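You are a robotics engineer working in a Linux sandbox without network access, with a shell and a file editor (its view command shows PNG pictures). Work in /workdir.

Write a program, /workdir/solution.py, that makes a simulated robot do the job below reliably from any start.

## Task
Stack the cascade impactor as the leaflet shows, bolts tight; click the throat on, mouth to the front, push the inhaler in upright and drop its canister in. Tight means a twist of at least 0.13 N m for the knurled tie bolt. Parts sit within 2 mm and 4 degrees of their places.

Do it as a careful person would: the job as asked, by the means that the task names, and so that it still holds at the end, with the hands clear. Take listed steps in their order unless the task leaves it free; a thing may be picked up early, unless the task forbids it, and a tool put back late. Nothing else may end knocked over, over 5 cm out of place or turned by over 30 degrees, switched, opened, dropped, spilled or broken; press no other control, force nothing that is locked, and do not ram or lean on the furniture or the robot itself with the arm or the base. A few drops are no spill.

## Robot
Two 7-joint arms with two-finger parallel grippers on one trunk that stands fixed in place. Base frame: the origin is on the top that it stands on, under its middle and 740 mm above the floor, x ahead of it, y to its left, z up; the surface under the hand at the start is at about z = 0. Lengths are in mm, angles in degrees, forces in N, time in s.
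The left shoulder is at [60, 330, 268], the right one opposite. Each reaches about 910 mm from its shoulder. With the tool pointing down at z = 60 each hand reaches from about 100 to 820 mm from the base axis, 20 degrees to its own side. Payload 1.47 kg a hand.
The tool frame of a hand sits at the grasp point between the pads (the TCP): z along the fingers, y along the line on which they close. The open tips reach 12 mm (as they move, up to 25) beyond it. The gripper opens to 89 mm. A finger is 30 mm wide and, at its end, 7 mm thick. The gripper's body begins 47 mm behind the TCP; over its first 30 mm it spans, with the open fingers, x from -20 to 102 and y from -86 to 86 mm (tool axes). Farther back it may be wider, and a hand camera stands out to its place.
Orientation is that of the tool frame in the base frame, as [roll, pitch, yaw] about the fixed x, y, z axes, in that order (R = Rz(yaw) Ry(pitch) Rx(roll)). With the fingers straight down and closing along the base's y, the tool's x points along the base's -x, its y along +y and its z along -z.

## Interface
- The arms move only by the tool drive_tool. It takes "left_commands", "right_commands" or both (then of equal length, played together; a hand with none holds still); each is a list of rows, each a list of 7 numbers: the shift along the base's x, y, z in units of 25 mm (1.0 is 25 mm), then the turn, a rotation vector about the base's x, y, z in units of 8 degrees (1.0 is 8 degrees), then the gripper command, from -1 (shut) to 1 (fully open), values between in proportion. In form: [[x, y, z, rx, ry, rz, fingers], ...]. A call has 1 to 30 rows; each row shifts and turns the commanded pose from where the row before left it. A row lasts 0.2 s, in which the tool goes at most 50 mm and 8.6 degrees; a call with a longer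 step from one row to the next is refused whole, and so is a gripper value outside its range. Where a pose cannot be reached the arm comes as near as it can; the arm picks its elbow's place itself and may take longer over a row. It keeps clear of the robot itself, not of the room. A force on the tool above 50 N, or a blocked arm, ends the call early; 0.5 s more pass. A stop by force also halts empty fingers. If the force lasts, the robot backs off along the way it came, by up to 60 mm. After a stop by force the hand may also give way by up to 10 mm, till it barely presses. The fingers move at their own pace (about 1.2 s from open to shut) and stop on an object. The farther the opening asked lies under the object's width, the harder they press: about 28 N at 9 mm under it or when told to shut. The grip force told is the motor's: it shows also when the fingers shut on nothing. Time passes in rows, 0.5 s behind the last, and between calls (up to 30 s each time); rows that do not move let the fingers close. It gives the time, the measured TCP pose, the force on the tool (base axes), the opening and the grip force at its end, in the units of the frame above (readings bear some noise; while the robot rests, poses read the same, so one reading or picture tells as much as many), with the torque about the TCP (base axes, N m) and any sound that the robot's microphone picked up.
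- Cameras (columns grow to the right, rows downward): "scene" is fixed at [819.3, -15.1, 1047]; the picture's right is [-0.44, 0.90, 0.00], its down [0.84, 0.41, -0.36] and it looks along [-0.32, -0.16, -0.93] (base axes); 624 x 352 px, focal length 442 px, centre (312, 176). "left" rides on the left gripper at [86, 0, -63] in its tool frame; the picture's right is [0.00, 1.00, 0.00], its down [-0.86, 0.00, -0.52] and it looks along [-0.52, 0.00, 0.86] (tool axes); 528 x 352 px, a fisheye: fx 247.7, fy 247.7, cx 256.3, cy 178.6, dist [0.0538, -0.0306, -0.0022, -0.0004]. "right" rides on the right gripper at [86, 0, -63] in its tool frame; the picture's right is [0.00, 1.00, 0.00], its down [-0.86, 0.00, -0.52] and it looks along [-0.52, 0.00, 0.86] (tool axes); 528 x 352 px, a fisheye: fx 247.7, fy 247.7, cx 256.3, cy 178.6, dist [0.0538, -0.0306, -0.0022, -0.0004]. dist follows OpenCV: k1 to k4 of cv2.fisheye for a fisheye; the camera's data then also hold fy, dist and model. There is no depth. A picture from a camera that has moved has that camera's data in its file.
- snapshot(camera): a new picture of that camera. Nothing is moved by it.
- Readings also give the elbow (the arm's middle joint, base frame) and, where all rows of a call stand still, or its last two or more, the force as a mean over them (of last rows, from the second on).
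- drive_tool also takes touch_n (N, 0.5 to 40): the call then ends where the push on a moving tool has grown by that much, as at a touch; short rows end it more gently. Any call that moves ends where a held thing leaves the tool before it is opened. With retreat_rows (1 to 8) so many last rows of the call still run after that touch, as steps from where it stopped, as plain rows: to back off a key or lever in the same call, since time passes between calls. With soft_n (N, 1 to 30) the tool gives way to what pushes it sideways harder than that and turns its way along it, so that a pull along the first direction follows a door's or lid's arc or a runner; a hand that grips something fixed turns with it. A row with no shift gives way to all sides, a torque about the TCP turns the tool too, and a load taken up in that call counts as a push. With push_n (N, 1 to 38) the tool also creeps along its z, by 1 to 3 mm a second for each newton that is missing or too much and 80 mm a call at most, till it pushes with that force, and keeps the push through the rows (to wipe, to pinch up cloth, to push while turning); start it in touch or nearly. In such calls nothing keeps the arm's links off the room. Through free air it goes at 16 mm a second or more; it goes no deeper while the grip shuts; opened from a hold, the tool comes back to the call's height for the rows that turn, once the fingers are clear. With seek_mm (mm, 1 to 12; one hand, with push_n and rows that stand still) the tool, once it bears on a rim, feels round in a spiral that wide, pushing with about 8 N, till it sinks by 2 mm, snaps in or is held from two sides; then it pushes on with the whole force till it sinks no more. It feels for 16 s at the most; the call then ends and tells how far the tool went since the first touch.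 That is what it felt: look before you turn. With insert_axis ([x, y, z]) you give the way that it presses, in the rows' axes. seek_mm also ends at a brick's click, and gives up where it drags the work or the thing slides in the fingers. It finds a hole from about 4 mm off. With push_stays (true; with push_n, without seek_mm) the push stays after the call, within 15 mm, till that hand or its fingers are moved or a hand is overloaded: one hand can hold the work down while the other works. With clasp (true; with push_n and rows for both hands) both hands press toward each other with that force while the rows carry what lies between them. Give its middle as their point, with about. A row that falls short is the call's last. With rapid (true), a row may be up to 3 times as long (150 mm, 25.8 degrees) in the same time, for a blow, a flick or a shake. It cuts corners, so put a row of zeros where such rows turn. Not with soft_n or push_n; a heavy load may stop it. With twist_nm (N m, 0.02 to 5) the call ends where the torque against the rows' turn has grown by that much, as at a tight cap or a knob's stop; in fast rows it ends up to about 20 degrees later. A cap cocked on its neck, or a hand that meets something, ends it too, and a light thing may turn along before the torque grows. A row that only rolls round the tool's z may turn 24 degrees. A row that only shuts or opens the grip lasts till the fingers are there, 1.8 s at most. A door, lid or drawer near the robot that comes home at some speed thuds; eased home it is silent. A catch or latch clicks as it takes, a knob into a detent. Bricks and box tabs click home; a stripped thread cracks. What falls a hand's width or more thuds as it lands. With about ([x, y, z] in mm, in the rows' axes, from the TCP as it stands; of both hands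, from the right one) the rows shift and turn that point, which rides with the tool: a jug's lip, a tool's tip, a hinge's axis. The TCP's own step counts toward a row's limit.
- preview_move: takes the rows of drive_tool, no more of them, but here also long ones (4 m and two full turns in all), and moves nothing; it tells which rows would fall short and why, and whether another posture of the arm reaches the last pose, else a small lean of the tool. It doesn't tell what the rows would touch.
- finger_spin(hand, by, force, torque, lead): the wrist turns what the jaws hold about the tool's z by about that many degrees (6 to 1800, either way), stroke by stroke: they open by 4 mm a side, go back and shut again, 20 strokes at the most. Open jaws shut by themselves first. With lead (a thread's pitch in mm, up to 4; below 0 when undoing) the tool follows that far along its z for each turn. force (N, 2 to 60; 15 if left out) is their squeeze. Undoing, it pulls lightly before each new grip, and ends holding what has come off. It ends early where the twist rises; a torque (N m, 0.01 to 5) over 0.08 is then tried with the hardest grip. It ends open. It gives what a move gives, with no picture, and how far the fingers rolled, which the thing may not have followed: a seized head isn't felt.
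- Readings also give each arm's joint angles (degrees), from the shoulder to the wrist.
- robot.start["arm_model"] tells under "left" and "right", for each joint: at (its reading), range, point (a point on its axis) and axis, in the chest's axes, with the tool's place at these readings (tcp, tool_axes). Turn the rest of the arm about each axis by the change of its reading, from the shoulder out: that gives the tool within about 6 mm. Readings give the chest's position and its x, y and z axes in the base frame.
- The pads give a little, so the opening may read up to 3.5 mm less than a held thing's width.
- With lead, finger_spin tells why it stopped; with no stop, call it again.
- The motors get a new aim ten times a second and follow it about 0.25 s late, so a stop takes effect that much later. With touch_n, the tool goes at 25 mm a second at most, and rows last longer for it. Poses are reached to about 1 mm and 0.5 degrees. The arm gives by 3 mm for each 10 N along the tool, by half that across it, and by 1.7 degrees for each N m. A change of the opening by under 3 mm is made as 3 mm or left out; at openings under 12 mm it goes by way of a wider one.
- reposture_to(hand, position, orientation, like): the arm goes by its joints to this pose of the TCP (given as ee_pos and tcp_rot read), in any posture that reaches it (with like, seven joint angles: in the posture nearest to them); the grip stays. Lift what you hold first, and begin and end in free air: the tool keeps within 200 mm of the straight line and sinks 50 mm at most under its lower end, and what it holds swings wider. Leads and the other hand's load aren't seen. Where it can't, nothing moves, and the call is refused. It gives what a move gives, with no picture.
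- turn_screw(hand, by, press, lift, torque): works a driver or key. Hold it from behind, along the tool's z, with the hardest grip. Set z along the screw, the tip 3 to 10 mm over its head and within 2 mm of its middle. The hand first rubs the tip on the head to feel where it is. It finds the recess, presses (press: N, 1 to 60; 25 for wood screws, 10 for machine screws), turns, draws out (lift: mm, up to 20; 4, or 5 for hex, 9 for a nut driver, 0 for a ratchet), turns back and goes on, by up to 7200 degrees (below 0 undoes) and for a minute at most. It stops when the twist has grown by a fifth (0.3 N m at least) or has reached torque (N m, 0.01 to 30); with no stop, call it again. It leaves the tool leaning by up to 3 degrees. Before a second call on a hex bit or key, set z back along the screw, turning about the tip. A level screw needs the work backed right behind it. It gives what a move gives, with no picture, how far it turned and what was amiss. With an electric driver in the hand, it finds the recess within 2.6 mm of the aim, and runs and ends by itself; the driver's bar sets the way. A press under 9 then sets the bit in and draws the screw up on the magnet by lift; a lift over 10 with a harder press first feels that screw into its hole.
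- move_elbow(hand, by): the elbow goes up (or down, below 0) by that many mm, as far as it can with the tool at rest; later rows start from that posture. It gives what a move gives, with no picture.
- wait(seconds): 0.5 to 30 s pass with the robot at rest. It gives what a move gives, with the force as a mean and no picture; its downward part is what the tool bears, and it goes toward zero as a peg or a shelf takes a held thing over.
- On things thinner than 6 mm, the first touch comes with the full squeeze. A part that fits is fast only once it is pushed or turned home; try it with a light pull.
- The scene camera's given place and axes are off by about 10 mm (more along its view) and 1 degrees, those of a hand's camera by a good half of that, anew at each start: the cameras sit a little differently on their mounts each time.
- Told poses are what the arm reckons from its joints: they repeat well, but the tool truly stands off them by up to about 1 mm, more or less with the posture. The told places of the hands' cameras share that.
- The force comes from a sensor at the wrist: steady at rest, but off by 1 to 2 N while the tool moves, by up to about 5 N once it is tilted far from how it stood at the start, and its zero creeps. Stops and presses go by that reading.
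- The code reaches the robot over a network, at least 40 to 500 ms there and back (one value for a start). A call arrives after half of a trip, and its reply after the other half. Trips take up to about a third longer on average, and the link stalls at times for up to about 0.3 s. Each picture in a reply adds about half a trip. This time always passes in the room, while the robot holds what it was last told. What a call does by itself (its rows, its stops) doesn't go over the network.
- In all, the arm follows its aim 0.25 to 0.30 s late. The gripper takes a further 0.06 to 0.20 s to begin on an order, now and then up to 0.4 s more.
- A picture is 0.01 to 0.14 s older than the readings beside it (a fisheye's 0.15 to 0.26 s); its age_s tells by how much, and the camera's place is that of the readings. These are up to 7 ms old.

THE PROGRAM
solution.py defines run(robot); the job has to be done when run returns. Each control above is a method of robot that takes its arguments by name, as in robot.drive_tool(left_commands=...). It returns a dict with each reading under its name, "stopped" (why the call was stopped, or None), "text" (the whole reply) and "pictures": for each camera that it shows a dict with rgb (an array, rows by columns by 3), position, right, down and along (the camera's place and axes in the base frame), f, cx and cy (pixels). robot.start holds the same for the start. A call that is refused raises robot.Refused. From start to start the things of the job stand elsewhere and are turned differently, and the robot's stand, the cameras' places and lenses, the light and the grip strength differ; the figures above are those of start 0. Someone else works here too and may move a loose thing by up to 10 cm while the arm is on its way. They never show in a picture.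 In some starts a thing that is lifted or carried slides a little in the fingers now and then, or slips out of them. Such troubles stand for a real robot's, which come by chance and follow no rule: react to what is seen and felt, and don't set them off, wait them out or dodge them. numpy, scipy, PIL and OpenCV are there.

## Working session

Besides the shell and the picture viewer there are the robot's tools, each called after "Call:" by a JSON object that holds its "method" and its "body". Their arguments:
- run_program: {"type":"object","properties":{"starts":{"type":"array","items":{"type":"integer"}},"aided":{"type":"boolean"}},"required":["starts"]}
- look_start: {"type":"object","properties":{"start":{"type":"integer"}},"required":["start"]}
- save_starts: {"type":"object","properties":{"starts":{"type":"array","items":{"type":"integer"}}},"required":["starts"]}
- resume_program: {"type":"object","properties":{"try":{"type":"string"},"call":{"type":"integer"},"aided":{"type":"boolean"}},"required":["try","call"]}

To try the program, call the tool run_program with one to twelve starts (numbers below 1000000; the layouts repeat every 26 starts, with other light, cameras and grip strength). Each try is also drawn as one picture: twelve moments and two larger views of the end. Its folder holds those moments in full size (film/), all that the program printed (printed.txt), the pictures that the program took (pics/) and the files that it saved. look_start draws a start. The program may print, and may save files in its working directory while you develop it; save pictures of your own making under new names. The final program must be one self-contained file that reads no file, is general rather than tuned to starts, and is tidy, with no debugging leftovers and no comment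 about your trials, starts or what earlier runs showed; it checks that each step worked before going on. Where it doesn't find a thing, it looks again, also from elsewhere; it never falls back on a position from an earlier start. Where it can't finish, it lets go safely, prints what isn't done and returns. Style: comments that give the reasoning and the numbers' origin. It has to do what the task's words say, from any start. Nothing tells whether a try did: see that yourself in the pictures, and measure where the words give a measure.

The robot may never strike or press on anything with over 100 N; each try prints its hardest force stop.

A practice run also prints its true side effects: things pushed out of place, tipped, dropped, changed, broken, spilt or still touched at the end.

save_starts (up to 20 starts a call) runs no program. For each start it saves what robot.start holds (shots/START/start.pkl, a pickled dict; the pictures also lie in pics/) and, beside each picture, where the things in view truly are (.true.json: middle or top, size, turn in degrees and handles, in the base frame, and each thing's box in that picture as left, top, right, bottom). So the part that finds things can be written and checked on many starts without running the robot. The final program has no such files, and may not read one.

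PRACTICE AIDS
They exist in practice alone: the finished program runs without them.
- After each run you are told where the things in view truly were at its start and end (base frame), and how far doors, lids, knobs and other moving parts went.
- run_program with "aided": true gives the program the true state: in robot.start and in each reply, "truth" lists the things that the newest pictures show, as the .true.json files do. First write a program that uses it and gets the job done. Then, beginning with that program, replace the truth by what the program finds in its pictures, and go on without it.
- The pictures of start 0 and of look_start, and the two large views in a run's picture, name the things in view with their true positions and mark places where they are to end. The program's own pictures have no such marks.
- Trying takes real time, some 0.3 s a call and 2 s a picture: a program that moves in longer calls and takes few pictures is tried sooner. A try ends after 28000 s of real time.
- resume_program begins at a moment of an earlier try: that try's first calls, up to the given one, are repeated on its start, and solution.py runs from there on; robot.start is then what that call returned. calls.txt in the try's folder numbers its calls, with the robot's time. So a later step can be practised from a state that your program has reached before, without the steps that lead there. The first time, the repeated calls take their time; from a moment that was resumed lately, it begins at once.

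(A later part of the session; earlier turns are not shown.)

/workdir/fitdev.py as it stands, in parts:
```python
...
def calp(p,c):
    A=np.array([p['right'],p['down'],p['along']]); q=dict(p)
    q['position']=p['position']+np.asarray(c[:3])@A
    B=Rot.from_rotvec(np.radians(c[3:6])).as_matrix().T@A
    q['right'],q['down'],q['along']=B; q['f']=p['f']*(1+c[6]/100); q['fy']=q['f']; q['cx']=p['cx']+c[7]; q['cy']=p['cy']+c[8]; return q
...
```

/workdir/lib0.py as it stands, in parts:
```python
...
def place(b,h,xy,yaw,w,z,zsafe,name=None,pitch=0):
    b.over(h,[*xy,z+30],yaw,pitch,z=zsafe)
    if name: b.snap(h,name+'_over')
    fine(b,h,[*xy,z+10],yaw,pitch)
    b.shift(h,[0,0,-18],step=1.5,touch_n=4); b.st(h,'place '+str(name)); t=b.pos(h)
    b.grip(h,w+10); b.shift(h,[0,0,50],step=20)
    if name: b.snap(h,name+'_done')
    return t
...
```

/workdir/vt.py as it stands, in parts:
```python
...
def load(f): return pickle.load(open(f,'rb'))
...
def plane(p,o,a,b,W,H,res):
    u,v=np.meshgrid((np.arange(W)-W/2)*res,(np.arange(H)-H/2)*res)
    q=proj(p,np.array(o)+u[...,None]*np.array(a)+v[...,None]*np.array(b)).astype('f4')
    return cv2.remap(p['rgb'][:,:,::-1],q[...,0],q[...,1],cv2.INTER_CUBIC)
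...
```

View /workdir/v/a.png

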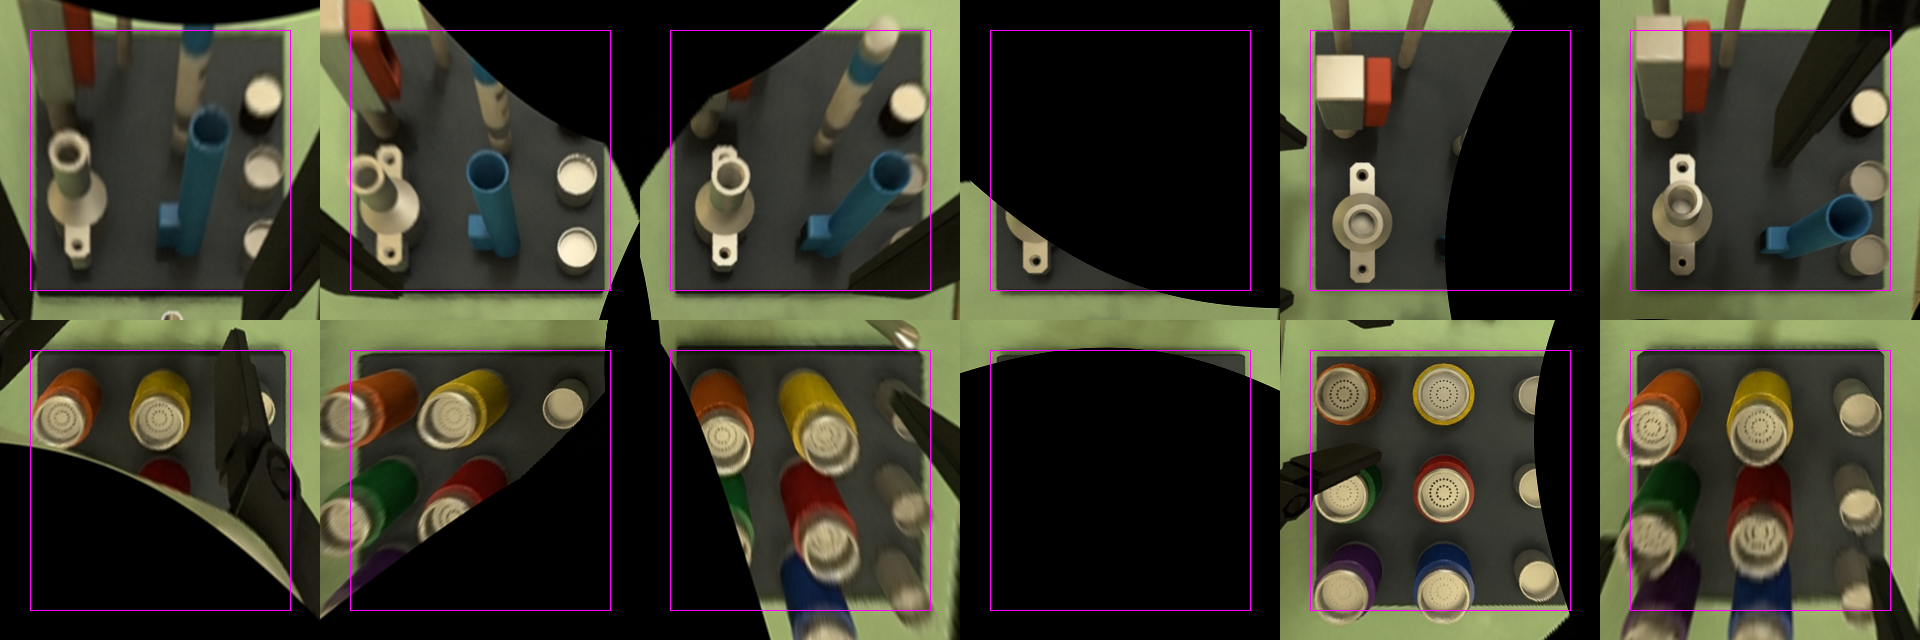

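```bash
mkdir -p /workdir/src && cd /workdir && cat > src/a_geometry.py <<'EOF'
import math

import cv2
import numpy as np
from scipy.spatial.transform import Rotation

UP = np.array([0.0, 0.0, 1.0])


class Trouble(Exception):
    """A step did not work, and trying again has not helped."""


# ---------------------------------------------------------------------------
# Geometry (mm and degrees, in the base frame unless said otherwise)
# ---------------------------------------------------------------------------

def turn(vector):
    """The rotation matrix of a rotation vector."""
    return Rotation.from_rotvec(np.radians(vector)).as_matrix()


def turn_between(before, after):
    """The rotation vector that takes one orientation to another."""
    return np.degrees(Rotation.from_matrix(after @ before.T).as_rotvec())


def heading(yaw):
    return np.array([math.cos(math.radians(yaw)), math.sin(math.radians(yaw)), 0.0])


def bearing(vector):
    return math.degrees(math.atan2(vector[1], vector[0]))


def wrap(angle, period=360):
    return (angle + period / 2) % period - period / 2


def length(vector):
    return float(np.linalg.norm(vector))


def apart(a, b):
    """The distance of two places as seen from above."""
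    return math.hypot(a[0] - b[0], a[1] - b[1])


def at_height(place, z):
    return np.array([place[0], place[1], z], float)


def attitude(yaw, lean=0.0):
    """The tool's orientation. At yaw 0 the fingers close along y and the camera rides on the
    -x side. A lean tips the wrist away from the camera's side, about the closing line."""
    return turn(yaw * UP) @ turn([0, lean, 0]) @ np.diag([-1.0, 1.0, -1.0])


def tip_reach(opening):
    """How far the fingertips stand beyond the TCP: the fingers swing on an arc (measured)."""
    return float(np.interp(opening, [0, 10, 20, 28, 36, 54, 70, 89],
                           [24.4, 25.0, 25.2, 25.1, 24.4, 22.1, 18.7, 12.3]))

EOF
cat > src/b_shapes.py <<'EOF'

# ---------------------------------------------------------------------------
# Shapes: the edges that a camera sees of a thing, and the solids that hide edges
# ---------------------------------------------------------------------------

class Shape:
    """In the thing's own frame: z up from its foot, x to its front."""

    def __init__(self, edges=(), walls=(), rods=(), blocks=()):
        self.edges = np.reshape(edges, (-1, 6))    # a point on an edge, and the edge's direction
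        self.walls = np.reshape(walls, (-1, 4))    # y, z0, z1, r: outlines of upright cylinders
        self.rods = np.reshape(rods, (-1, 5))      # y, z0, z1, r0, r1: solid frustums
        self.blocks = np.reshape(blocks, (-1, 6))  # x0, x1, y0, y1, z0, z1: solid boxes

    def __add__(self, other):
        return Shape(*(np.vstack([mine, vars(other)[key]]) for key, mine in vars(self).items()))

    def moved(self, y=0.0, z=0.0):
        return Shape(self.edges + [0, y, z, 0, 0, 0], self.walls + [y, z, z, 0],
                     self.rods + [y, z, z, 0, 0], self.blocks + [0, 0, y, y, z, z])

    def on_both_sides(self, y):
        return self.moved(y) + self.moved(-y)

    def hides(self, points, eye):
        """Which points have one of the solids between them and the eye."""
        rays = eye - points
        rays /= np.linalg.norm(rays, axis=1, keepdims=True)
        steps = np.r_[0.4, 1:12, 12:150:2.5]
        x, y, z = (points[:, None] + rays[:, None] * steps[:, None]).T
        inside = np.zeros(x.shape, bool)
        skin = 0.25  # an edge is not hidden by the solid that it lies on
        for middle, z0, z1, r0, r1 in self.rods:
            radius = r0 + (r1 - r0) * (z - z0) / (z1 - z0) - skin
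            inside |= (z > z0) & (z < z1 - skin) & (x * x + (y - middle) ** 2 < radius ** 2)
        for x0, x1, y0, y1, z0, z1 in self.blocks:
            inside |= ((x > x0 + skin) & (x < x1 - skin) & (y > y0 + skin) & (y < y1 - skin)
                       & (z > z0) & (z < z1 - skin))
        return inside.any(axis=0)

    def seen_from(self, eye):
        """The edges that are in plain sight from there."""
        edges = [self.edges]
        for y, z0, z1, r in self.walls:
            way = eye - [0, y, 0]
            spread = math.degrees(math.acos(min(1.0, r / apart(way, (0, 0)))))
            for side in (-spread, spread):
                foot = [0, y, 0] + r * heading(bearing(way) + side)
                edges.append(line(foot + z0 * UP, foot + z1 * UP).edges)
        edges = np.vstack(edges)
        return edges[~self.hides(edges[:, :3], eye)]


def line(start, end, spacing=3.0):
    start, way = np.array(start, float), np.subtract(end, start)
    shares = np.linspace(0.1, 0.9, max(3, round(length(way) / spacing)))
    return Shape([[*(start + share * way), *(way / length(way))] for share in shares])


def outline(corners, spacing=3.0):
    return sum((line(a, b, spacing) for a, b in zip(corners, corners[1:] + corners[:1])), Shape())


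def ring(r, z):
    angles = np.linspace(0, 360, max(16, round(1.8 * r)), endpoint=False)
    return Shape([[*(r * heading(a) + z * UP), *heading(a + 90)] for a in angles])


def rod(r, z0, z1, top_r=None):
    return Shape(rods=[0, z0, z1, r, top_r or r])


def post(r, z0, z1):
    """A rod whose sides show against what lies behind it."""
    return rod(r, z0, z1) + Shape(walls=[0, z0, z1, r])


def rectangle(x0, x1, half, z, spacing=3.0):
    return outline([(x0, -half, z), (x1, -half, z), (x1, half, z), (x0, half, z)], spacing)


def block(x0, x1, half, z0, z1):
    return Shape(blocks=[x0, x1, -half, half, z0, z1])


def cuboid(x0, x1, half, z0, z1):
    uprights = (line((x, y, z0), (x, y, z1)) for x in (x0, x1) for y in (-half, half))
    return sum(uprights, block(x0, x1, half, z0, z1) + rectangle(x0, x1, half, z0)
               + rectangle(x0, x1, half, z1))


def slab(depth, width, top, spacing):
    """A dark plate lying on the table."""
    sides = (-depth / 2, depth / 2, width / 2)
    return block(*sides, -1, top) + rectangle(*sides, top, spacing) + rectangle(*sides, 0, spacing)


# The sizes below were measured on the parts, in calibrated close views and with the gripper.
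BOARD_TOP = 8.0
BOARD_SIZE = 250.0
POST_Y = 43.0      # the two posts of the base, and the cone's ears over them
FIRST_LEVEL = 20.0  # the ring on the base, where the stack begins
STAGE_RISE = 18.0  # what each stage adds to the stack

BOARD = slab(248, 252, BOARD_TOP, 10)
BASE = (slab(90, 130, 14, 5) + rectangle(30.3, 42.8, 25.5, 14)  # the plate and its yellow label
        + ring(27.2, 19.6) + rod(27, 0, FIRST_LEVEL)
        + (ring(8, 52) + post(8, 14, 52)).on_both_sides(POST_Y))
FILTER = ring(16.9, 11.2) + rod(18, 0, 11)
CUP = ring(18.2, 12) + rod(18, 0, 12)
STAGE = (ring(27.1, 3.3) + ring(27.1, 17.8) + rod(27, 0, 18)  # the coloured band
         + ring(22.8, 18) + ring(22.8, 21.3) + rod(22.8, 0, 21.3))  # the spigot
EARS = sum((line((x, y * 26, z), (x, y * 50, z)) for x in (-11.5, 11.5) for y in (-1, 1)
            for z in (6, 14)), block(-11.5, 11.5, 54.6, 6, 14))
CONE = (ring(27.2, 0) + ring(27.2, 14) + rod(27, 0, 14) + rod(27, 13.7, 22.5, 15)
        + ring(15, 22.5) + post(15, 22.5, 36.4) + ring(15, 36.4) + ring(11.2, 36.4)  # the neck
        + EARS + line((-7, 0, 14), (7, 0, 14)).on_both_sides(54.6))
BOLT_HEAD = ring(10.6, 120.2) + ring(10.6, 106) + post(10.6, 106, 120.2)
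BOLT = BOLT_HEAD + post(2.7, 0, 100)
SLEEVED_BOLT = BOLT_HEAD + post(2.7, 57, 100) + ring(7.3, 57) + post(7.3, 0, 57)
THROAT = cuboid(-14.2, 17.7, 15, 13, 47.3) + cuboid(17.7, 35.4, 15.2, 19.2, 45)
MOUTHPIECE = sum((line((-30.4, y, z), (-11, y, z)) for y in (-10.1, 10.1) for z in (6, 19.2)),
                 block(-30.4, 0, 10.1, 6, 19.2)
                 + outline([(-30.4, -10.1, 6), (-30.4, 10.1, 6), (-30.4, 10.1, 19.2),
                            (-30.4, -10.1, 19.2)]))
INHALER = ring(14.4, 0) + post(14.4, 0, 56.1) + ring(14.4, 56.1) + ring(12.6, 56.1) + MOUTHPIECE
CANISTER = (ring(9.4, 0) + rod(9.4, 0, 12) + post(11.6, 12, 54.3) + ring(11.6, 54.3)
            + ring(11.6, 33.4) + ring(11.6, 41.5))  # the label's blue band


class Thing:
    """A shape at a pose."""

    def __init__(self, shape, place, yaw=0.0):
        self.shape = shape
        self.place = np.array(place, float)
        self.axes = turn(yaw * UP)

    @property
    def yaw(self):
        return bearing(self.axes[:, 0])

    def point(self, own):
        """Points of the thing's own frame, in the base frame."""
        return self.place + np.asarray(own, float) @ self.axes.T

    def own(self, point):
        return (point - self.place) @ self.axes

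    def edges_for(self, view, screens=()):
        """The points and directions of the edges that this view should show."""
        edges = self.shape.seen_from(self.own(view.eye))
        points, directions = self.point(edges[:, :3]), edges[:, 3:] @ self.axes.T
        shown = view.shows(points)
        for screen in screens:
            shown[shown] = ~screen.shape.hides(screen.own(points[shown]), screen.own(view.eye))
        return points[shown], directions[shown]

EOF
cat > src/c_view.py <<'EOF'

# ---------------------------------------------------------------------------
# Pictures, and fitting shapes to them
# ---------------------------------------------------------------------------

class View:
    """A picture with its camera. The views of a hand share that hand's mount correction:
    a shift and a turn in the camera's own axes."""

    def __init__(self, picture, mount=None, opening=None):
        self.rgb = picture["rgb"].astype(np.float32)
        self.tone = np.sqrt(self.rgb + 4)  # evens out the grain between dark and bright
        self.told_eye = np.array(picture["position"], float)
        self.told_axes = np.array([picture[key] for key in ("right", "down", "along")], float)
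        self.focal = np.array([picture["f"], picture.get("fy", picture["f"])])
        self.centre = np.array([picture["cx"], picture["cy"]])
        self.dist = picture.get("dist")
        self.mount = np.zeros(6) if mount is None else mount
        self.clear = np.zeros(self.rgb.shape[:2], np.uint8)
        self.clear[4:-4, 4:-4] = 1
        if opening is not None:
            self.mask_gripper(opening)

    @property
    def eye(self):
        return self.told_eye + self.mount[:3] @ self.told_axes

    @property
    def axes(self):
        return turn(self.mount[3:]).T @ self.told_axes

    def lens(self, rays):
        """Pixels of rays that are given in the camera's axes."""
        if self.dist is None:
            scale = 1 / np.maximum(rays[..., 2], 1e-6)
        else:
            off = np.maximum(np.hypot(rays[..., 0], rays[..., 1]), 1e-9)
            angle = np.minimum(np.arctan2(off, rays[..., 2]), 1.5)
            scale = angle * np.polyval([*self.dist[::-1], 1], angle * angle) / off
        return self.centre + self.focal * rays[..., :2] * scale[..., None]

    def pixels(self, points):
        return self.lens((points - self.eye) @ self.axes.T)

    def mask_gripper(self, opening):
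        """Leaves out the lens's dark rim and what the gripper covers."""
        rows, columns = np.indices(self.clear.shape)
        self.clear[np.hypot(columns - self.centre[0], rows - self.centre[1]) > 250] = 0
        tip, inner = tip_reach(opening), opening / 2
        boxes = [((-20, 20), (-90, 90), (-60, -44))]
        for side in (-1, 1):
            boxes += [((-15, 15), (side * inner, side * (inner + 8)), (tip - 40, tip + 1)),
                      ((-9, 9), (side * inner, side * (inner + 16)), (tip - 40, tip - 8)),
                      ((-17, 17), (side * inner, side * (inner + 22)), (-50, tip - 31)),
                      ((-17, 17), (side * inner, side * 75), (-50, tip - 52))]
        for box in boxes:
            corners = np.stack(np.meshgrid(*(np.linspace(*span, 5) for span in box)), -1)
            rays = (corners.reshape(-1, 3) - CAMERA_PLACE) @ CAMERA_AXES.T - self.mount[:3]
            pixels = self.lens(rays @ turn(self.mount[3:]))
            cv2.fillConvexPoly(self.clear, cv2.convexHull(np.int32(pixels)), 0)

    def sample(self, image, pixels, method=cv2.INTER_LINEAR):
        grid = np.float32(pixels if pixels.ndim == 3 else pixels[None])
        if not grid.size:
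            return np.zeros(pixels.shape[:-1] + image.shape[2:], image.dtype)
        values = cv2.remap(image, grid, None, method)
        return values if pixels.ndim == 3 else values[0]

    def shows(self, points):
        return self.sample(self.clear, self.pixels(points), cv2.INTER_NEAREST) > 0

    def colours(self, points):
        """The colours at those of the points that are in the picture."""
        return self.sample(self.rgb, self.pixels(points[self.shows(points)]))

    def edge_offsets(self, pixels, normals, reach):
        """How far along each normal the likeliest edge lies, in pixels; NaN where none does."""
        steps = np.arange(-reach - 1.5, reach + 1.6, 0.25)
        across = pixels[:, None] + normals[:, None] * steps[:, None]
        along = (normals[:, ::-1] * [-1, 1])[:, None]
        profile = sum(self.sample(self.tone, across + k * along, cv2.INTER_CUBIC)
                      for k in (-1, 0, 1)) / 3
        slope = np.linalg.norm(profile[:, 4:] - profile[:, :-4], axis=2)
        before, here, after, steps = slope[:, :-2], slope[:, 1:-1], slope[:, 2:], steps[3:-3]
        peak = (here >= before) & (here > after) & (here > 0.35)  # above the grain
        merit = peak * np.sqrt(here) * np.exp(-(steps / reach) ** 2)
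        best = np.arange(len(pixels)), merit.argmax(axis=1)
        bend = np.minimum(before[best] - 2 * here[best] + after[best], -1e-6)
        offsets = steps[best[1]] + 0.125 * (before[best] - after[best]) / bend
        return np.where(merit[best] > 0, offsets, np.nan)

    def misses(self, thing, reach, screens=()):
        """For each shown edge point of a thing: the point, how far the picture's edge lies from
        it in pixels, and by how many pixels it would go that way per mm of motion."""
        points, directions = thing.edges_for(self, screens)
        pixels = self.pixels(points)
        motion = np.stack([self.pixels(points + 0.1 * axis) - pixels for axis in np.eye(3)], 2) * 10
        along = np.einsum("npk,nk->np", motion, directions)
        normals = along[:, ::-1] * [-1, 1] / (np.linalg.norm(along, axis=1, keepdims=True) + 1e-9)
        return (points, self.edge_offsets(pixels, normals, reach),
                np.einsum("npk,np->nk", motion, normals))


# Where a hand's camera is meant to sit, in the tool's frame (from the robot's data).
CAMERA_PLACE = np.array([86.0, 0.0, -63.0])
CAMERA_AXES = np.array([[0, 1, 0], [-0.8544, 0, -0.5196], [-0.5196, 0, 0.8544]])

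# Freedoms of a fit: rows of a shift (mm) and a turn (degrees) about the thing's place.
SLIDE = np.eye(6)[[0, 1]]
SLIDE_AND_TURN = np.eye(6)[[0, 1, 5]]


def fit(views, loose, reaches=(4, 3, 2, 1.5), screens=(), mount=None):
    """Moves things till their edges lie on the pictures' edges. loose pairs each thing with its
    freedoms; a mount, if given, is corrected along with them. Each round looks for edges within
    the next reach (pixels) and solves with weights that let stray edges count for little."""
    starts = np.cumsum([6] + [len(freedoms) for _, freedoms in loose])
    for reach in reaches:
        rows, wanted = [], []
        for view in views:
            for (thing, freedoms), start in zip(loose, starts):
                points, offsets, pull = view.misses(thing, reach, screens)
                row = np.zeros((len(points), starts[-1]))
                twist = np.radians(np.cross(points - thing.place, pull))
                row[:, start:start + len(freedoms)] = np.hstack([pull, twist]) @ freedoms.T
                if mount is not None:
                    row[:, :3] = -pull @ view.axes.T
                    row[:, 3:6] = -np.radians(np.cross(points - view.eye, pull)) @ view.axes.T
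                rows.append(row[np.isfinite(offsets)])
                wanted.append(offsets[np.isfinite(offsets)])
        rows, wanted, step = np.vstack(rows), np.concatenate(wanted), np.zeros(starts[-1])
        for _ in range(12):
            weighted = rows.T / (1 + ((wanted - rows @ step) / (0.25 * reach)) ** 2)
            step = np.linalg.solve(weighted @ rows + 0.1 * np.eye(len(step)), weighted @ wanted)
        if mount is not None:
            mount += step[:6]
        for (thing, freedoms), start in zip(loose, starts):
            motion = step[start:start + len(freedoms)] @ freedoms
            thing.place = thing.place + motion[:3]
            thing.axes = turn(motion[3:]) @ thing.axes


def agreement(views, thing, screens=()):
    """The share of a thing's edges that the pictures bear out to within a pixel."""
    offsets = np.concatenate([view.misses(thing, 1.5, screens)[1] for view in views])
    return np.sum(np.abs(offsets) < 1) / max(len(offsets), 12)

EOF
cat > src/d_find.py <<'EOF'

# ---------------------------------------------------------------------------
# Finding things
# ---------------------------------------------------------------------------

class Map:
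    """A square of the table as seen from above; rows run along y, columns along x."""

    def __init__(self, middle, size, cell):
        self.cell = cell
        span = np.arange(-size / 2, size / 2, cell)
        self.xy = np.stack(np.meshgrid(middle[0] + span, middle[1] + span), -1)

    def paint(self, view, image, z):
        """A picture laid onto the level plane at z, and where it shows that plane."""
        pixels = view.pixels(np.dstack([self.xy, np.full(self.xy.shape[:2], z)]))
        return view.sample(image, pixels), np.float32(view.sample(view.clear, pixels) > 0)

    def stencil(self, radius):
        span = np.arange(-(radius // self.cell), radius // self.cell + 1) * self.cell
        return np.meshgrid(span, span)

    def peak(self, scores):
        cell = np.unravel_index(scores.argmax(), scores.shape)
        return float(scores[cell]), self.xy[cell]

    def near(self, place, radius):
        return np.linalg.norm(self.xy - place[:2], axis=2) < radius


def mean_under(image, stencil):
    return cv2.filter2D(image, -1, np.float32(stencil / np.abs(stencil).sum()),
                        borderType=cv2.BORDER_CONSTANT)


def find_plates(view):
    """The two boards and the base, roughly: dark rectangles of known sizes on the lighter table,
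    the base with its yellow label. Returns (score, thing) for each; 1 would be flawless."""
    table = Map((400, -50), 1300, 4)
    rgb, shown = table.paint(view, view.rgb, BOARD_TOP)
    light = np.log(rgb[..., 1] + 8)
    bright = np.percentile(light[shown > 0], 85)
    pale = np.clip((light - bright + 0.7) / 0.25, -1, 1) * shown  # a board is a third as bright
    red, green, blue = cv2.split(rgb + 8)
    yellow = np.clip((np.minimum(red / 1.15, green) / blue - 1.6) * 2, 0, 1) * (red > green) * shown

    def search(depth, width, yaws, band, labelled):
        x, y = table.stencil(math.hypot(depth, width) / 2 + band)
        scores = []
        for yaw in yaws:
            cos, sin, _ = heading(yaw)
            ahead, aside = x * cos + y * sin, np.abs(y * cos - x * sin)
            outside = np.maximum(np.abs(ahead) - depth / 2, aside - width / 2)
            score = mean_under(pale, np.sign(outside) * (np.abs(outside) < band))
            if labelled:
                label = (np.abs(ahead - 36.5) < 6) & (aside < 25)
                score = 0.7 * score + 0.5 * mean_under(yellow, label)
            scores.append(score)
        return np.max(scores, axis=0), np.take(yaws, np.argmax(scores, axis=0))

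    def take(scores, yaws, shape):
        score, xy = table.peak(np.where(free, scores, -1))
        free[table.near(xy, 170)] = False
        return score, Thing(shape, at_height(xy, 0), yaws[table.near(xy, 1)][0])

    free = np.ones(shown.shape, bool)
    squares = search(BOARD_SIZE, BOARD_SIZE, np.arange(-45, 45, 3), 16, False)
    boards = [take(*squares, BOARD) for _ in range(2)]
    return boards + [take(*search(90, 130, np.arange(-180, 180, 6), 12, True), BASE)]

EOF
cat > build.sh <<'EOF'
#!/bin/bash
cd /workdir; cat src/[a-y]_*.py > core.py
EOF
chmod +x build.sh; ./build.sh; cat > t1.py <<'EOF'
from core import *
import pickle,json,time
np.set_printoptions(precision=2,suppress=True,linewidth=150)
for s in range(26):
    d=pickle.load(open(f'shots/{s}/start.pkl','rb')); T=json.load(open(f'shots/{s}/pics/000_scene.true.json'))['things']
    b=[t for t in T if 'base' in t['name']][0]; r=[t for t in T if 'red' in t['name']][0]
    t0=time.time(); R=find_plates(View(d['pictures']['scene']))
    print(s,[(round(k,2),t.place[:2].tolist(),round(t.yaw)) for k,t in R],'err',(R[2][1].place-(np.array(b['centre'])+11*heading(b['yaw']-90)))[:2].round(),round(R[2][1].yaw-b['yaw']+90),'%.1fs'%(time.time()-t0))
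p=d['pictures']['left']; print({k:v for k,v in p.items() if k!='rgb'})
EOF
python t1.py
```

```text
0 [(0.76, [526.0, -352.0], 6), (0.73, [530.0, 132.0], 6), (1.01, [538.0, -108.0], -12)] err [-2. -7.] 3 0.8s
1 [(0.82, [526.0, -340.0], 0), (0.78, [550.0, 136.0], -6), (1.02, [554.0, -96.0], 12)] err [16. -7.] -1 0.8s
2 [(0.73, [502.0, -356.0], -3), (0.72, [514.0, 136.0], 0), (0.99, [498.0, -108.0], -36)] err [-15. -10.] -2 0.8s
3 [(0.88, [522.0, -340.0], 0), (0.65, [522.0, 136.0], 6), (1.05, [542.0, -104.0], -18)] err [-4.  2.] -1 0.8s
4 [(0.73, [542.0, -352.0], 3), (0.68, [514.0, 132.0], 12), (0.95, [534.0, -100.0], 0)] err [ 6. -5.] -1 0.8s
5 [(0.8, [542.0, -356.0], 3), (0.67, [538.0, 124.0], 3), (1.04, [562.0, -120.0], 0)] err [15. -8.] -1 0.8s
6 [(0.75, [570.0, -300.0], 42), (0.63, [222.0, 48.0], -45), (0.83, [382.0, -96.0], 48)] err [14. -5.] 0 0.8s
7 [(0.71, [550.0, 108.0], 6), (0.66, [534.0, -368.0], -3), (0.8, [518.0, -132.0], 12)] err [ 14. -29.] 0 0.8s
8 [(0.85, [526.0, -340.0], 0), (0.75, [510.0, 140.0], 0), (0.91, [522.0, -120.0], 12)] err [-1. -2.] 1 0.8s
9 [(0.89, [518.0, -340.0], 0), (0.72, [534.0, 144.0], 3), (1.01, [538.0, -76.0], 0)] err [2. 1.] -3 0.8s
10 [(0.74, [542.0, -308.0], -3), (0.72, [546.0, 168.0], 0), (1.02, [562.0, -72.0], -12)] err [16. 31.] -2 0.8s
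11 [(0.79, [538.0, -300.0], -42), (0.65, [206.0, 64.0], 42), (0.86, [378.0, -88.0], 60)] err [-8.  8.] 1 0.9s
12 [(0.82, [542.0, -352.0], 0), (0.7, [534.0, 148.0], -3), (1.02, [518.0, -96.0], 18)] err [ 7. -0.] 0 0.9s
13 [(0.79, [542.0, -272.0], 6), (0.71, [510.0, 220.0], 3), (1.03, [554.0, -40.0], -30)] err [ 9. 21.] 2 0.8s
14 [(0.85, [514.0, -364.0], 6), (0.69, [526.0, 116.0], -3), (0.97, [522.0, -116.0], 0)] err [  6. -18.] -3 0.8s
15 [(0.71, [490.0, -320.0], 12), (0.71, [514.0, 152.0], 0), (0.97, [514.0, -68.0], 6)] err [-19.   7.] -1 0.8s
16 [(0.78, [546.0, -320.0], 0), (0.69, [538.0, 164.0], 9), (1.04, [558.0, -96.0], 0)] err [15. 21.] -3 0.8s
17 [(0.85, [530.0, -252.0], 3), (0.72, [486.0, 220.0], 3), (0.93, [522.0, 0.0], 18)] err [ -9. -18.] 4 0.8s
18 [(0.78, [530.0, -360.0], 0), (0.63, [518.0, 112.0], 3), (0.88, [506.0, -144.0], 6)] err [ -2. -16.] 1 1.0s
19 [(0.74, [558.0, 120.0], 3), (0.74, [542.0, -348.0], 3), (0.98, [542.0, -116.0], 18)] err [ 29. -21.] 2 1.0s
20 [(0.69, [550.0, 132.0], 0), (0.69, [562.0, -372.0], 0), (0.91, [570.0, -92.0], 6)] err [ 19. -21.] 0 1.0s
21 [(0.82, [486.0, -364.0], 0), (0.72, [482.0, 124.0], 0), (1.05, [482.0, -108.0], 18)] err [-29. -18.] 0 1.0s
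22 [(0.86, [534.0, -336.0], 6), (0.65, [506.0, 144.0], 12), (0.95, [510.0, -84.0], 12)] err [3. 7.] 3 1.0s
23 [(0.67, [510.0, 160.0], 3), (0.63, [526.0, -312.0], 0), (1.0, [546.0, -68.0], 0)] err [-2. 18.] 3 1.0s
24 [(0.75, [522.0, -348.0], 6), (0.69, [538.0, 128.0], 9), (1.01, [502.0, -124.0], 0)] err [ -1. -10.] -2 1.0s
25 [(0.75, [530.0, -340.0], 0), (0.59, [534.0, 148.0], 3), (0.89, [510.0, -100.0], 18)] err [-9. 13.] 0 0.9s
{'position': array([230.4,  51.5, 437.2]), 'right': array([-0.,  1., -0.]), 'down': array([0.86, 0.  , 0.52]), 'along': array([ 0.52, -0.  , -0.86]), 'f': 247.7, 'cx': 256.3, 'cy': 178.6, 'fy': 247.7, 'dist': array([ 0.05, -0.03, -0.  , -0.  ]), 'model': 'fisheye', 'age_s': 0.257}
```

```bash
cd /workdir && ls && ls src && cat build.sh && cat src/a_geometry.py src/b_shapes.py
```

```text
build.sh
core.py
fitdev.py
lib0.py
m1.py
m2.py
m3.py
m4.py
m5.py
main.py
pics
runs
shots
solution.py
src
start0
t1.py
v
v1.pkl
v2.pkl
v3.pkl
v5.pkl
vt.py
a_geometry.py
b_shapes.py
c_view.py
d_find.py
#!/bin/bash
cd /workdir; cat src/[a-y]_*.py > core.py
import math

import cv2
import numpy as np
from scipy.spatial.transform import Rotation

UP = np.array([0.0, 0.0, 1.0])


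class Trouble(Exception):
    """A step did not work, and trying again has not helped."""


# ---------------------------------------------------------------------------
# Geometry (mm and degrees, in the base frame unless said otherwise)
# ---------------------------------------------------------------------------

def turn(vector):
    """The rotation matrix of a rotation vector."""
    return Rotation.from_rotvec(np.radians(vector)).as_matrix()


def turn_between(before, after):
    """The rotation vector that takes one orientation to another."""
    return np.degrees(Rotation.from_matrix(after @ before.T).as_rotvec())


def heading(yaw):
    return np.array([math.cos(math.radians(yaw)), math.sin(math.radians(yaw)), 0.0])


def bearing(vector):
    return math.degrees(math.atan2(vector[1], vector[0]))


def wrap(angle, period=360):
    return (angle + period / 2) % period - period / 2


def length(vector):
    return float(np.linalg.norm(vector))


def apart(a, b):
    """The distance of two places as seen from above."""
    return math.hypot(a[0] - b[0], a[1] - b[1])


def at_height(place, z):
    return np.array([place[0], place[1], z], float)


def attitude(yaw, lean=0.0):
    """The tool's orientation. At yaw 0 the fingers close along y and the camera rides on the
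    -x side. A lean tips the wrist away from the camera's side, about the closing line."""
    return turn(yaw * UP) @ turn([0, lean, 0]) @ np.diag([-1.0, 1.0, -1.0])


def tip_reach(opening):
    """How far the fingertips stand beyond the TCP: the fingers swing on an arc (measured)."""
    return float(np.interp(opening, [0, 10, 20, 28, 36, 54, 70, 89],
                           [24.4, 25.0, 25.2, 25.1, 24.4, 22.1, 18.7, 12.3]))


# ---------------------------------------------------------------------------
# Shapes: the edges that a camera sees of a thing, and the solids that hide edges
# ---------------------------------------------------------------------------

class Shape:
    """In the thing's own frame: z up from its foot, x to its front."""

    def __init__(self, edges=(), walls=(), rods=(), blocks=()):
        self.edges = np.reshape(edges, (-1, 6))    # a point on an edge, and the edge's direction
        self.walls = np.reshape(walls, (-1, 4))    # y, z0, z1, r: outlines of upright cylinders
        self.rods = np.reshape(rods, (-1, 5))      # y, z0, z1, r0, r1: solid frustums
        self.blocks = np.reshape(blocks, (-1, 6))  # x0, x1, y0, y1, z0, z1: solid boxes

    def __add__(self, other):
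        return Shape(*(np.vstack([mine, vars(other)[key]]) for key, mine in vars(self).items()))

    def moved(self, y=0.0, z=0.0):
        return Shape(self.edges + [0, y, z, 0, 0, 0], self.walls + [y, z, z, 0],
                     self.rods + [y, z, z, 0, 0], self.blocks + [0, 0, y, y, z, z])

    def on_both_sides(self, y):
        return self.moved(y) + self.moved(-y)

    def hides(self, points, eye):
        """Which points have one of the solids between them and the eye."""
        rays = eye - points
        rays /= np.linalg.norm(rays, axis=1, keepdims=True)
        steps = np.r_[0.4, 1:12, 12:150:2.5]
        x, y, z = (points[:, None] + rays[:, None] * steps[:, None]).T
        inside = np.zeros(x.shape, bool)
        skin = 0.25  # an edge is not hidden by the solid that it lies on
        for middle, z0, z1, r0, r1 in self.rods:
            radius = r0 + (r1 - r0) * (z - z0) / (z1 - z0) - skin
            inside |= (z > z0) & (z < z1 - skin) & (x * x + (y - middle) ** 2 < radius ** 2)
        for x0, x1, y0, y1, z0, z1 in self.blocks:
            inside |= ((x > x0 + skin) & (x < x1 - skin) & (y > y0 + skin) & (y < y1 - skin)
                       & (z > z0) & (z < z1 - skin))
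        return inside.any(axis=0)

    def seen_from(self, eye):
        """The edges that are in plain sight from there."""
        edges = [self.edges]
        for y, z0, z1, r in self.walls:
            way = eye - [0, y, 0]
            spread = math.degrees(math.acos(min(1.0, r / apart(way, (0, 0)))))
            for side in (-spread, spread):
                foot = [0, y, 0] + r * heading(bearing(way) + side)
                edges.append(line(foot + z0 * UP, foot + z1 * UP).edges)
        edges = np.vstack(edges)
        return edges[~self.hides(edges[:, :3], eye)]


def line(start, end, spacing=3.0):
    start, way = np.array(start, float), np.subtract(end, start)
    shares = np.linspace(0.1, 0.9, max(3, round(length(way) / spacing)))
    return Shape([[*(start + share * way), *(way / length(way))] for share in shares])


def outline(corners, spacing=3.0):
    return sum((line(a, b, spacing) for a, b in zip(corners, corners[1:] + corners[:1])), Shape())


def ring(r, z):
    angles = np.linspace(0, 360, max(16, round(1.8 * r)), endpoint=False)
    return Shape([[*(r * heading(a) + z * UP), *heading(a + 90)] for a in angles])


def rod(r, z0, z1, top_r=None):
    return Shape(rods=[0, z0, z1, r, top_r or r])


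def post(r, z0, z1):
    """A rod whose sides show against what lies behind it."""
    return rod(r, z0, z1) + Shape(walls=[0, z0, z1, r])


def rectangle(x0, x1, half, z, spacing=3.0):
    return outline([(x0, -half, z), (x1, -half, z), (x1, half, z), (x0, half, z)], spacing)


def block(x0, x1, half, z0, z1):
    return Shape(blocks=[x0, x1, -half, half, z0, z1])


def cuboid(x0, x1, half, z0, z1):
    uprights = (line((x, y, z0), (x, y, z1)) for x in (x0, x1) for y in (-half, half))
    return sum(uprights, block(x0, x1, half, z0, z1) + rectangle(x0, x1, half, z0)
               + rectangle(x0, x1, half, z1))


def slab(depth, width, top, spacing):
    """A dark plate lying on the table."""
    sides = (-depth / 2, depth / 2, width / 2)
    return block(*sides, -1, top) + rectangle(*sides, top, spacing) + rectangle(*sides, 0, spacing)


# The sizes below were measured on the parts, in calibrated close views and with the gripper.
BOARD_TOP = 8.0
BOARD_SIZE = 250.0
POST_Y = 43.0      # the two posts of the base, and the cone's ears over them
FIRST_LEVEL = 20.0  # the ring on the base, where the stack begins
STAGE_RISE = 18.0  # what each stage adds to the stack

BOARD = slab(248, 252, BOARD_TOP, 10)
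BASE = (slab(90, 130, 14, 5) + rectangle(30.3, 42.8, 25.5, 14)  # the plate and its yellow label
        + ring(27.2, 19.6) + rod(27, 0, FIRST_LEVEL)
        + (ring(8, 52) + post(8, 14, 52)).on_both_sides(POST_Y))
FILTER = ring(16.9, 11.2) + rod(18, 0, 11)
CUP = ring(18.2, 12) + rod(18, 0, 12)
STAGE = (ring(27.1, 3.3) + ring(27.1, 17.8) + rod(27, 0, 18)  # the coloured band
         + ring(22.8, 18) + ring(22.8, 21.3) + rod(22.8, 0, 21.3))  # the spigot
EARS = sum((line((x, y * 26, z), (x, y * 50, z)) for x in (-11.5, 11.5) for y in (-1, 1)
            for z in (6, 14)), block(-11.5, 11.5, 54.6, 6, 14))
CONE = (ring(27.2, 0) + ring(27.2, 14) + rod(27, 0, 14) + rod(27, 13.7, 22.5, 15)
        + ring(15, 22.5) + post(15, 22.5, 36.4) + ring(15, 36.4) + ring(11.2, 36.4)  # the neck
        + EARS + line((-7, 0, 14), (7, 0, 14)).on_both_sides(54.6))
BOLT_HEAD = ring(10.6, 120.2) + ring(10.6, 106) + post(10.6, 106, 120.2)
BOLT = BOLT_HEAD + post(2.7, 0, 100)
SLEEVED_BOLT = BOLT_HEAD + post(2.7, 57, 100) + ring(7.3, 57) + post(7.3, 0, 57)
THROAT = cuboid(-14.2, 17.7, 15, 13, 47.3) + cuboid(17.7, 35.4, 15.2, 19.2, 45)
MOUTHPIECE = sum((line((-30.4, y, z), (-11, y, z)) for y in (-10.1, 10.1) for z in (6, 19.2)),
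                 block(-30.4, 0, 10.1, 6, 19.2)
                 + outline([(-30.4, -10.1, 6), (-30.4, 10.1, 6), (-30.4, 10.1, 19.2),
                            (-30.4, -10.1, 19.2)]))
INHALER = ring(14.4, 0) + post(14.4, 0, 56.1) + ring(14.4, 56.1) + ring(12.6, 56.1) + MOUTHPIECE
CANISTER = (ring(9.4, 0) + rod(9.4, 0, 12) + post(11.6, 12, 54.3) + ring(11.6, 54.3)
            + ring(11.6, 33.4) + ring(11.6, 41.5))  # the label's blue band


class Thing:
    """A shape at a pose."""

    def __init__(self, shape, place, yaw=0.0):
        self.shape = shape
        self.place = np.array(place, float)
        self.axes = turn(yaw * UP)

    @property
    def yaw(self):
        return bearing(self.axes[:, 0])

    def point(self, own):
        """Points of the thing's own frame, in the base frame."""
        return self.place + np.asarray(own, float) @ self.axes.T

    def own(self, point):
        return (point - self.place) @ self.axes

    def edges_for(self, view, screens=()):
        """The points and directions of the edges that this view should show."""
        edges = self.shape.seen_from(self.own(view.eye))
        points, directions = self.point(edges[:, :3]), edges[:, 3:] @ self.axes.T
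        shown = view.shows(points)
        for screen in screens:
            shown[shown] = ~screen.shape.hides(screen.own(points[shown]), screen.own(view.eye))
        return points[shown], directions[shown]
```

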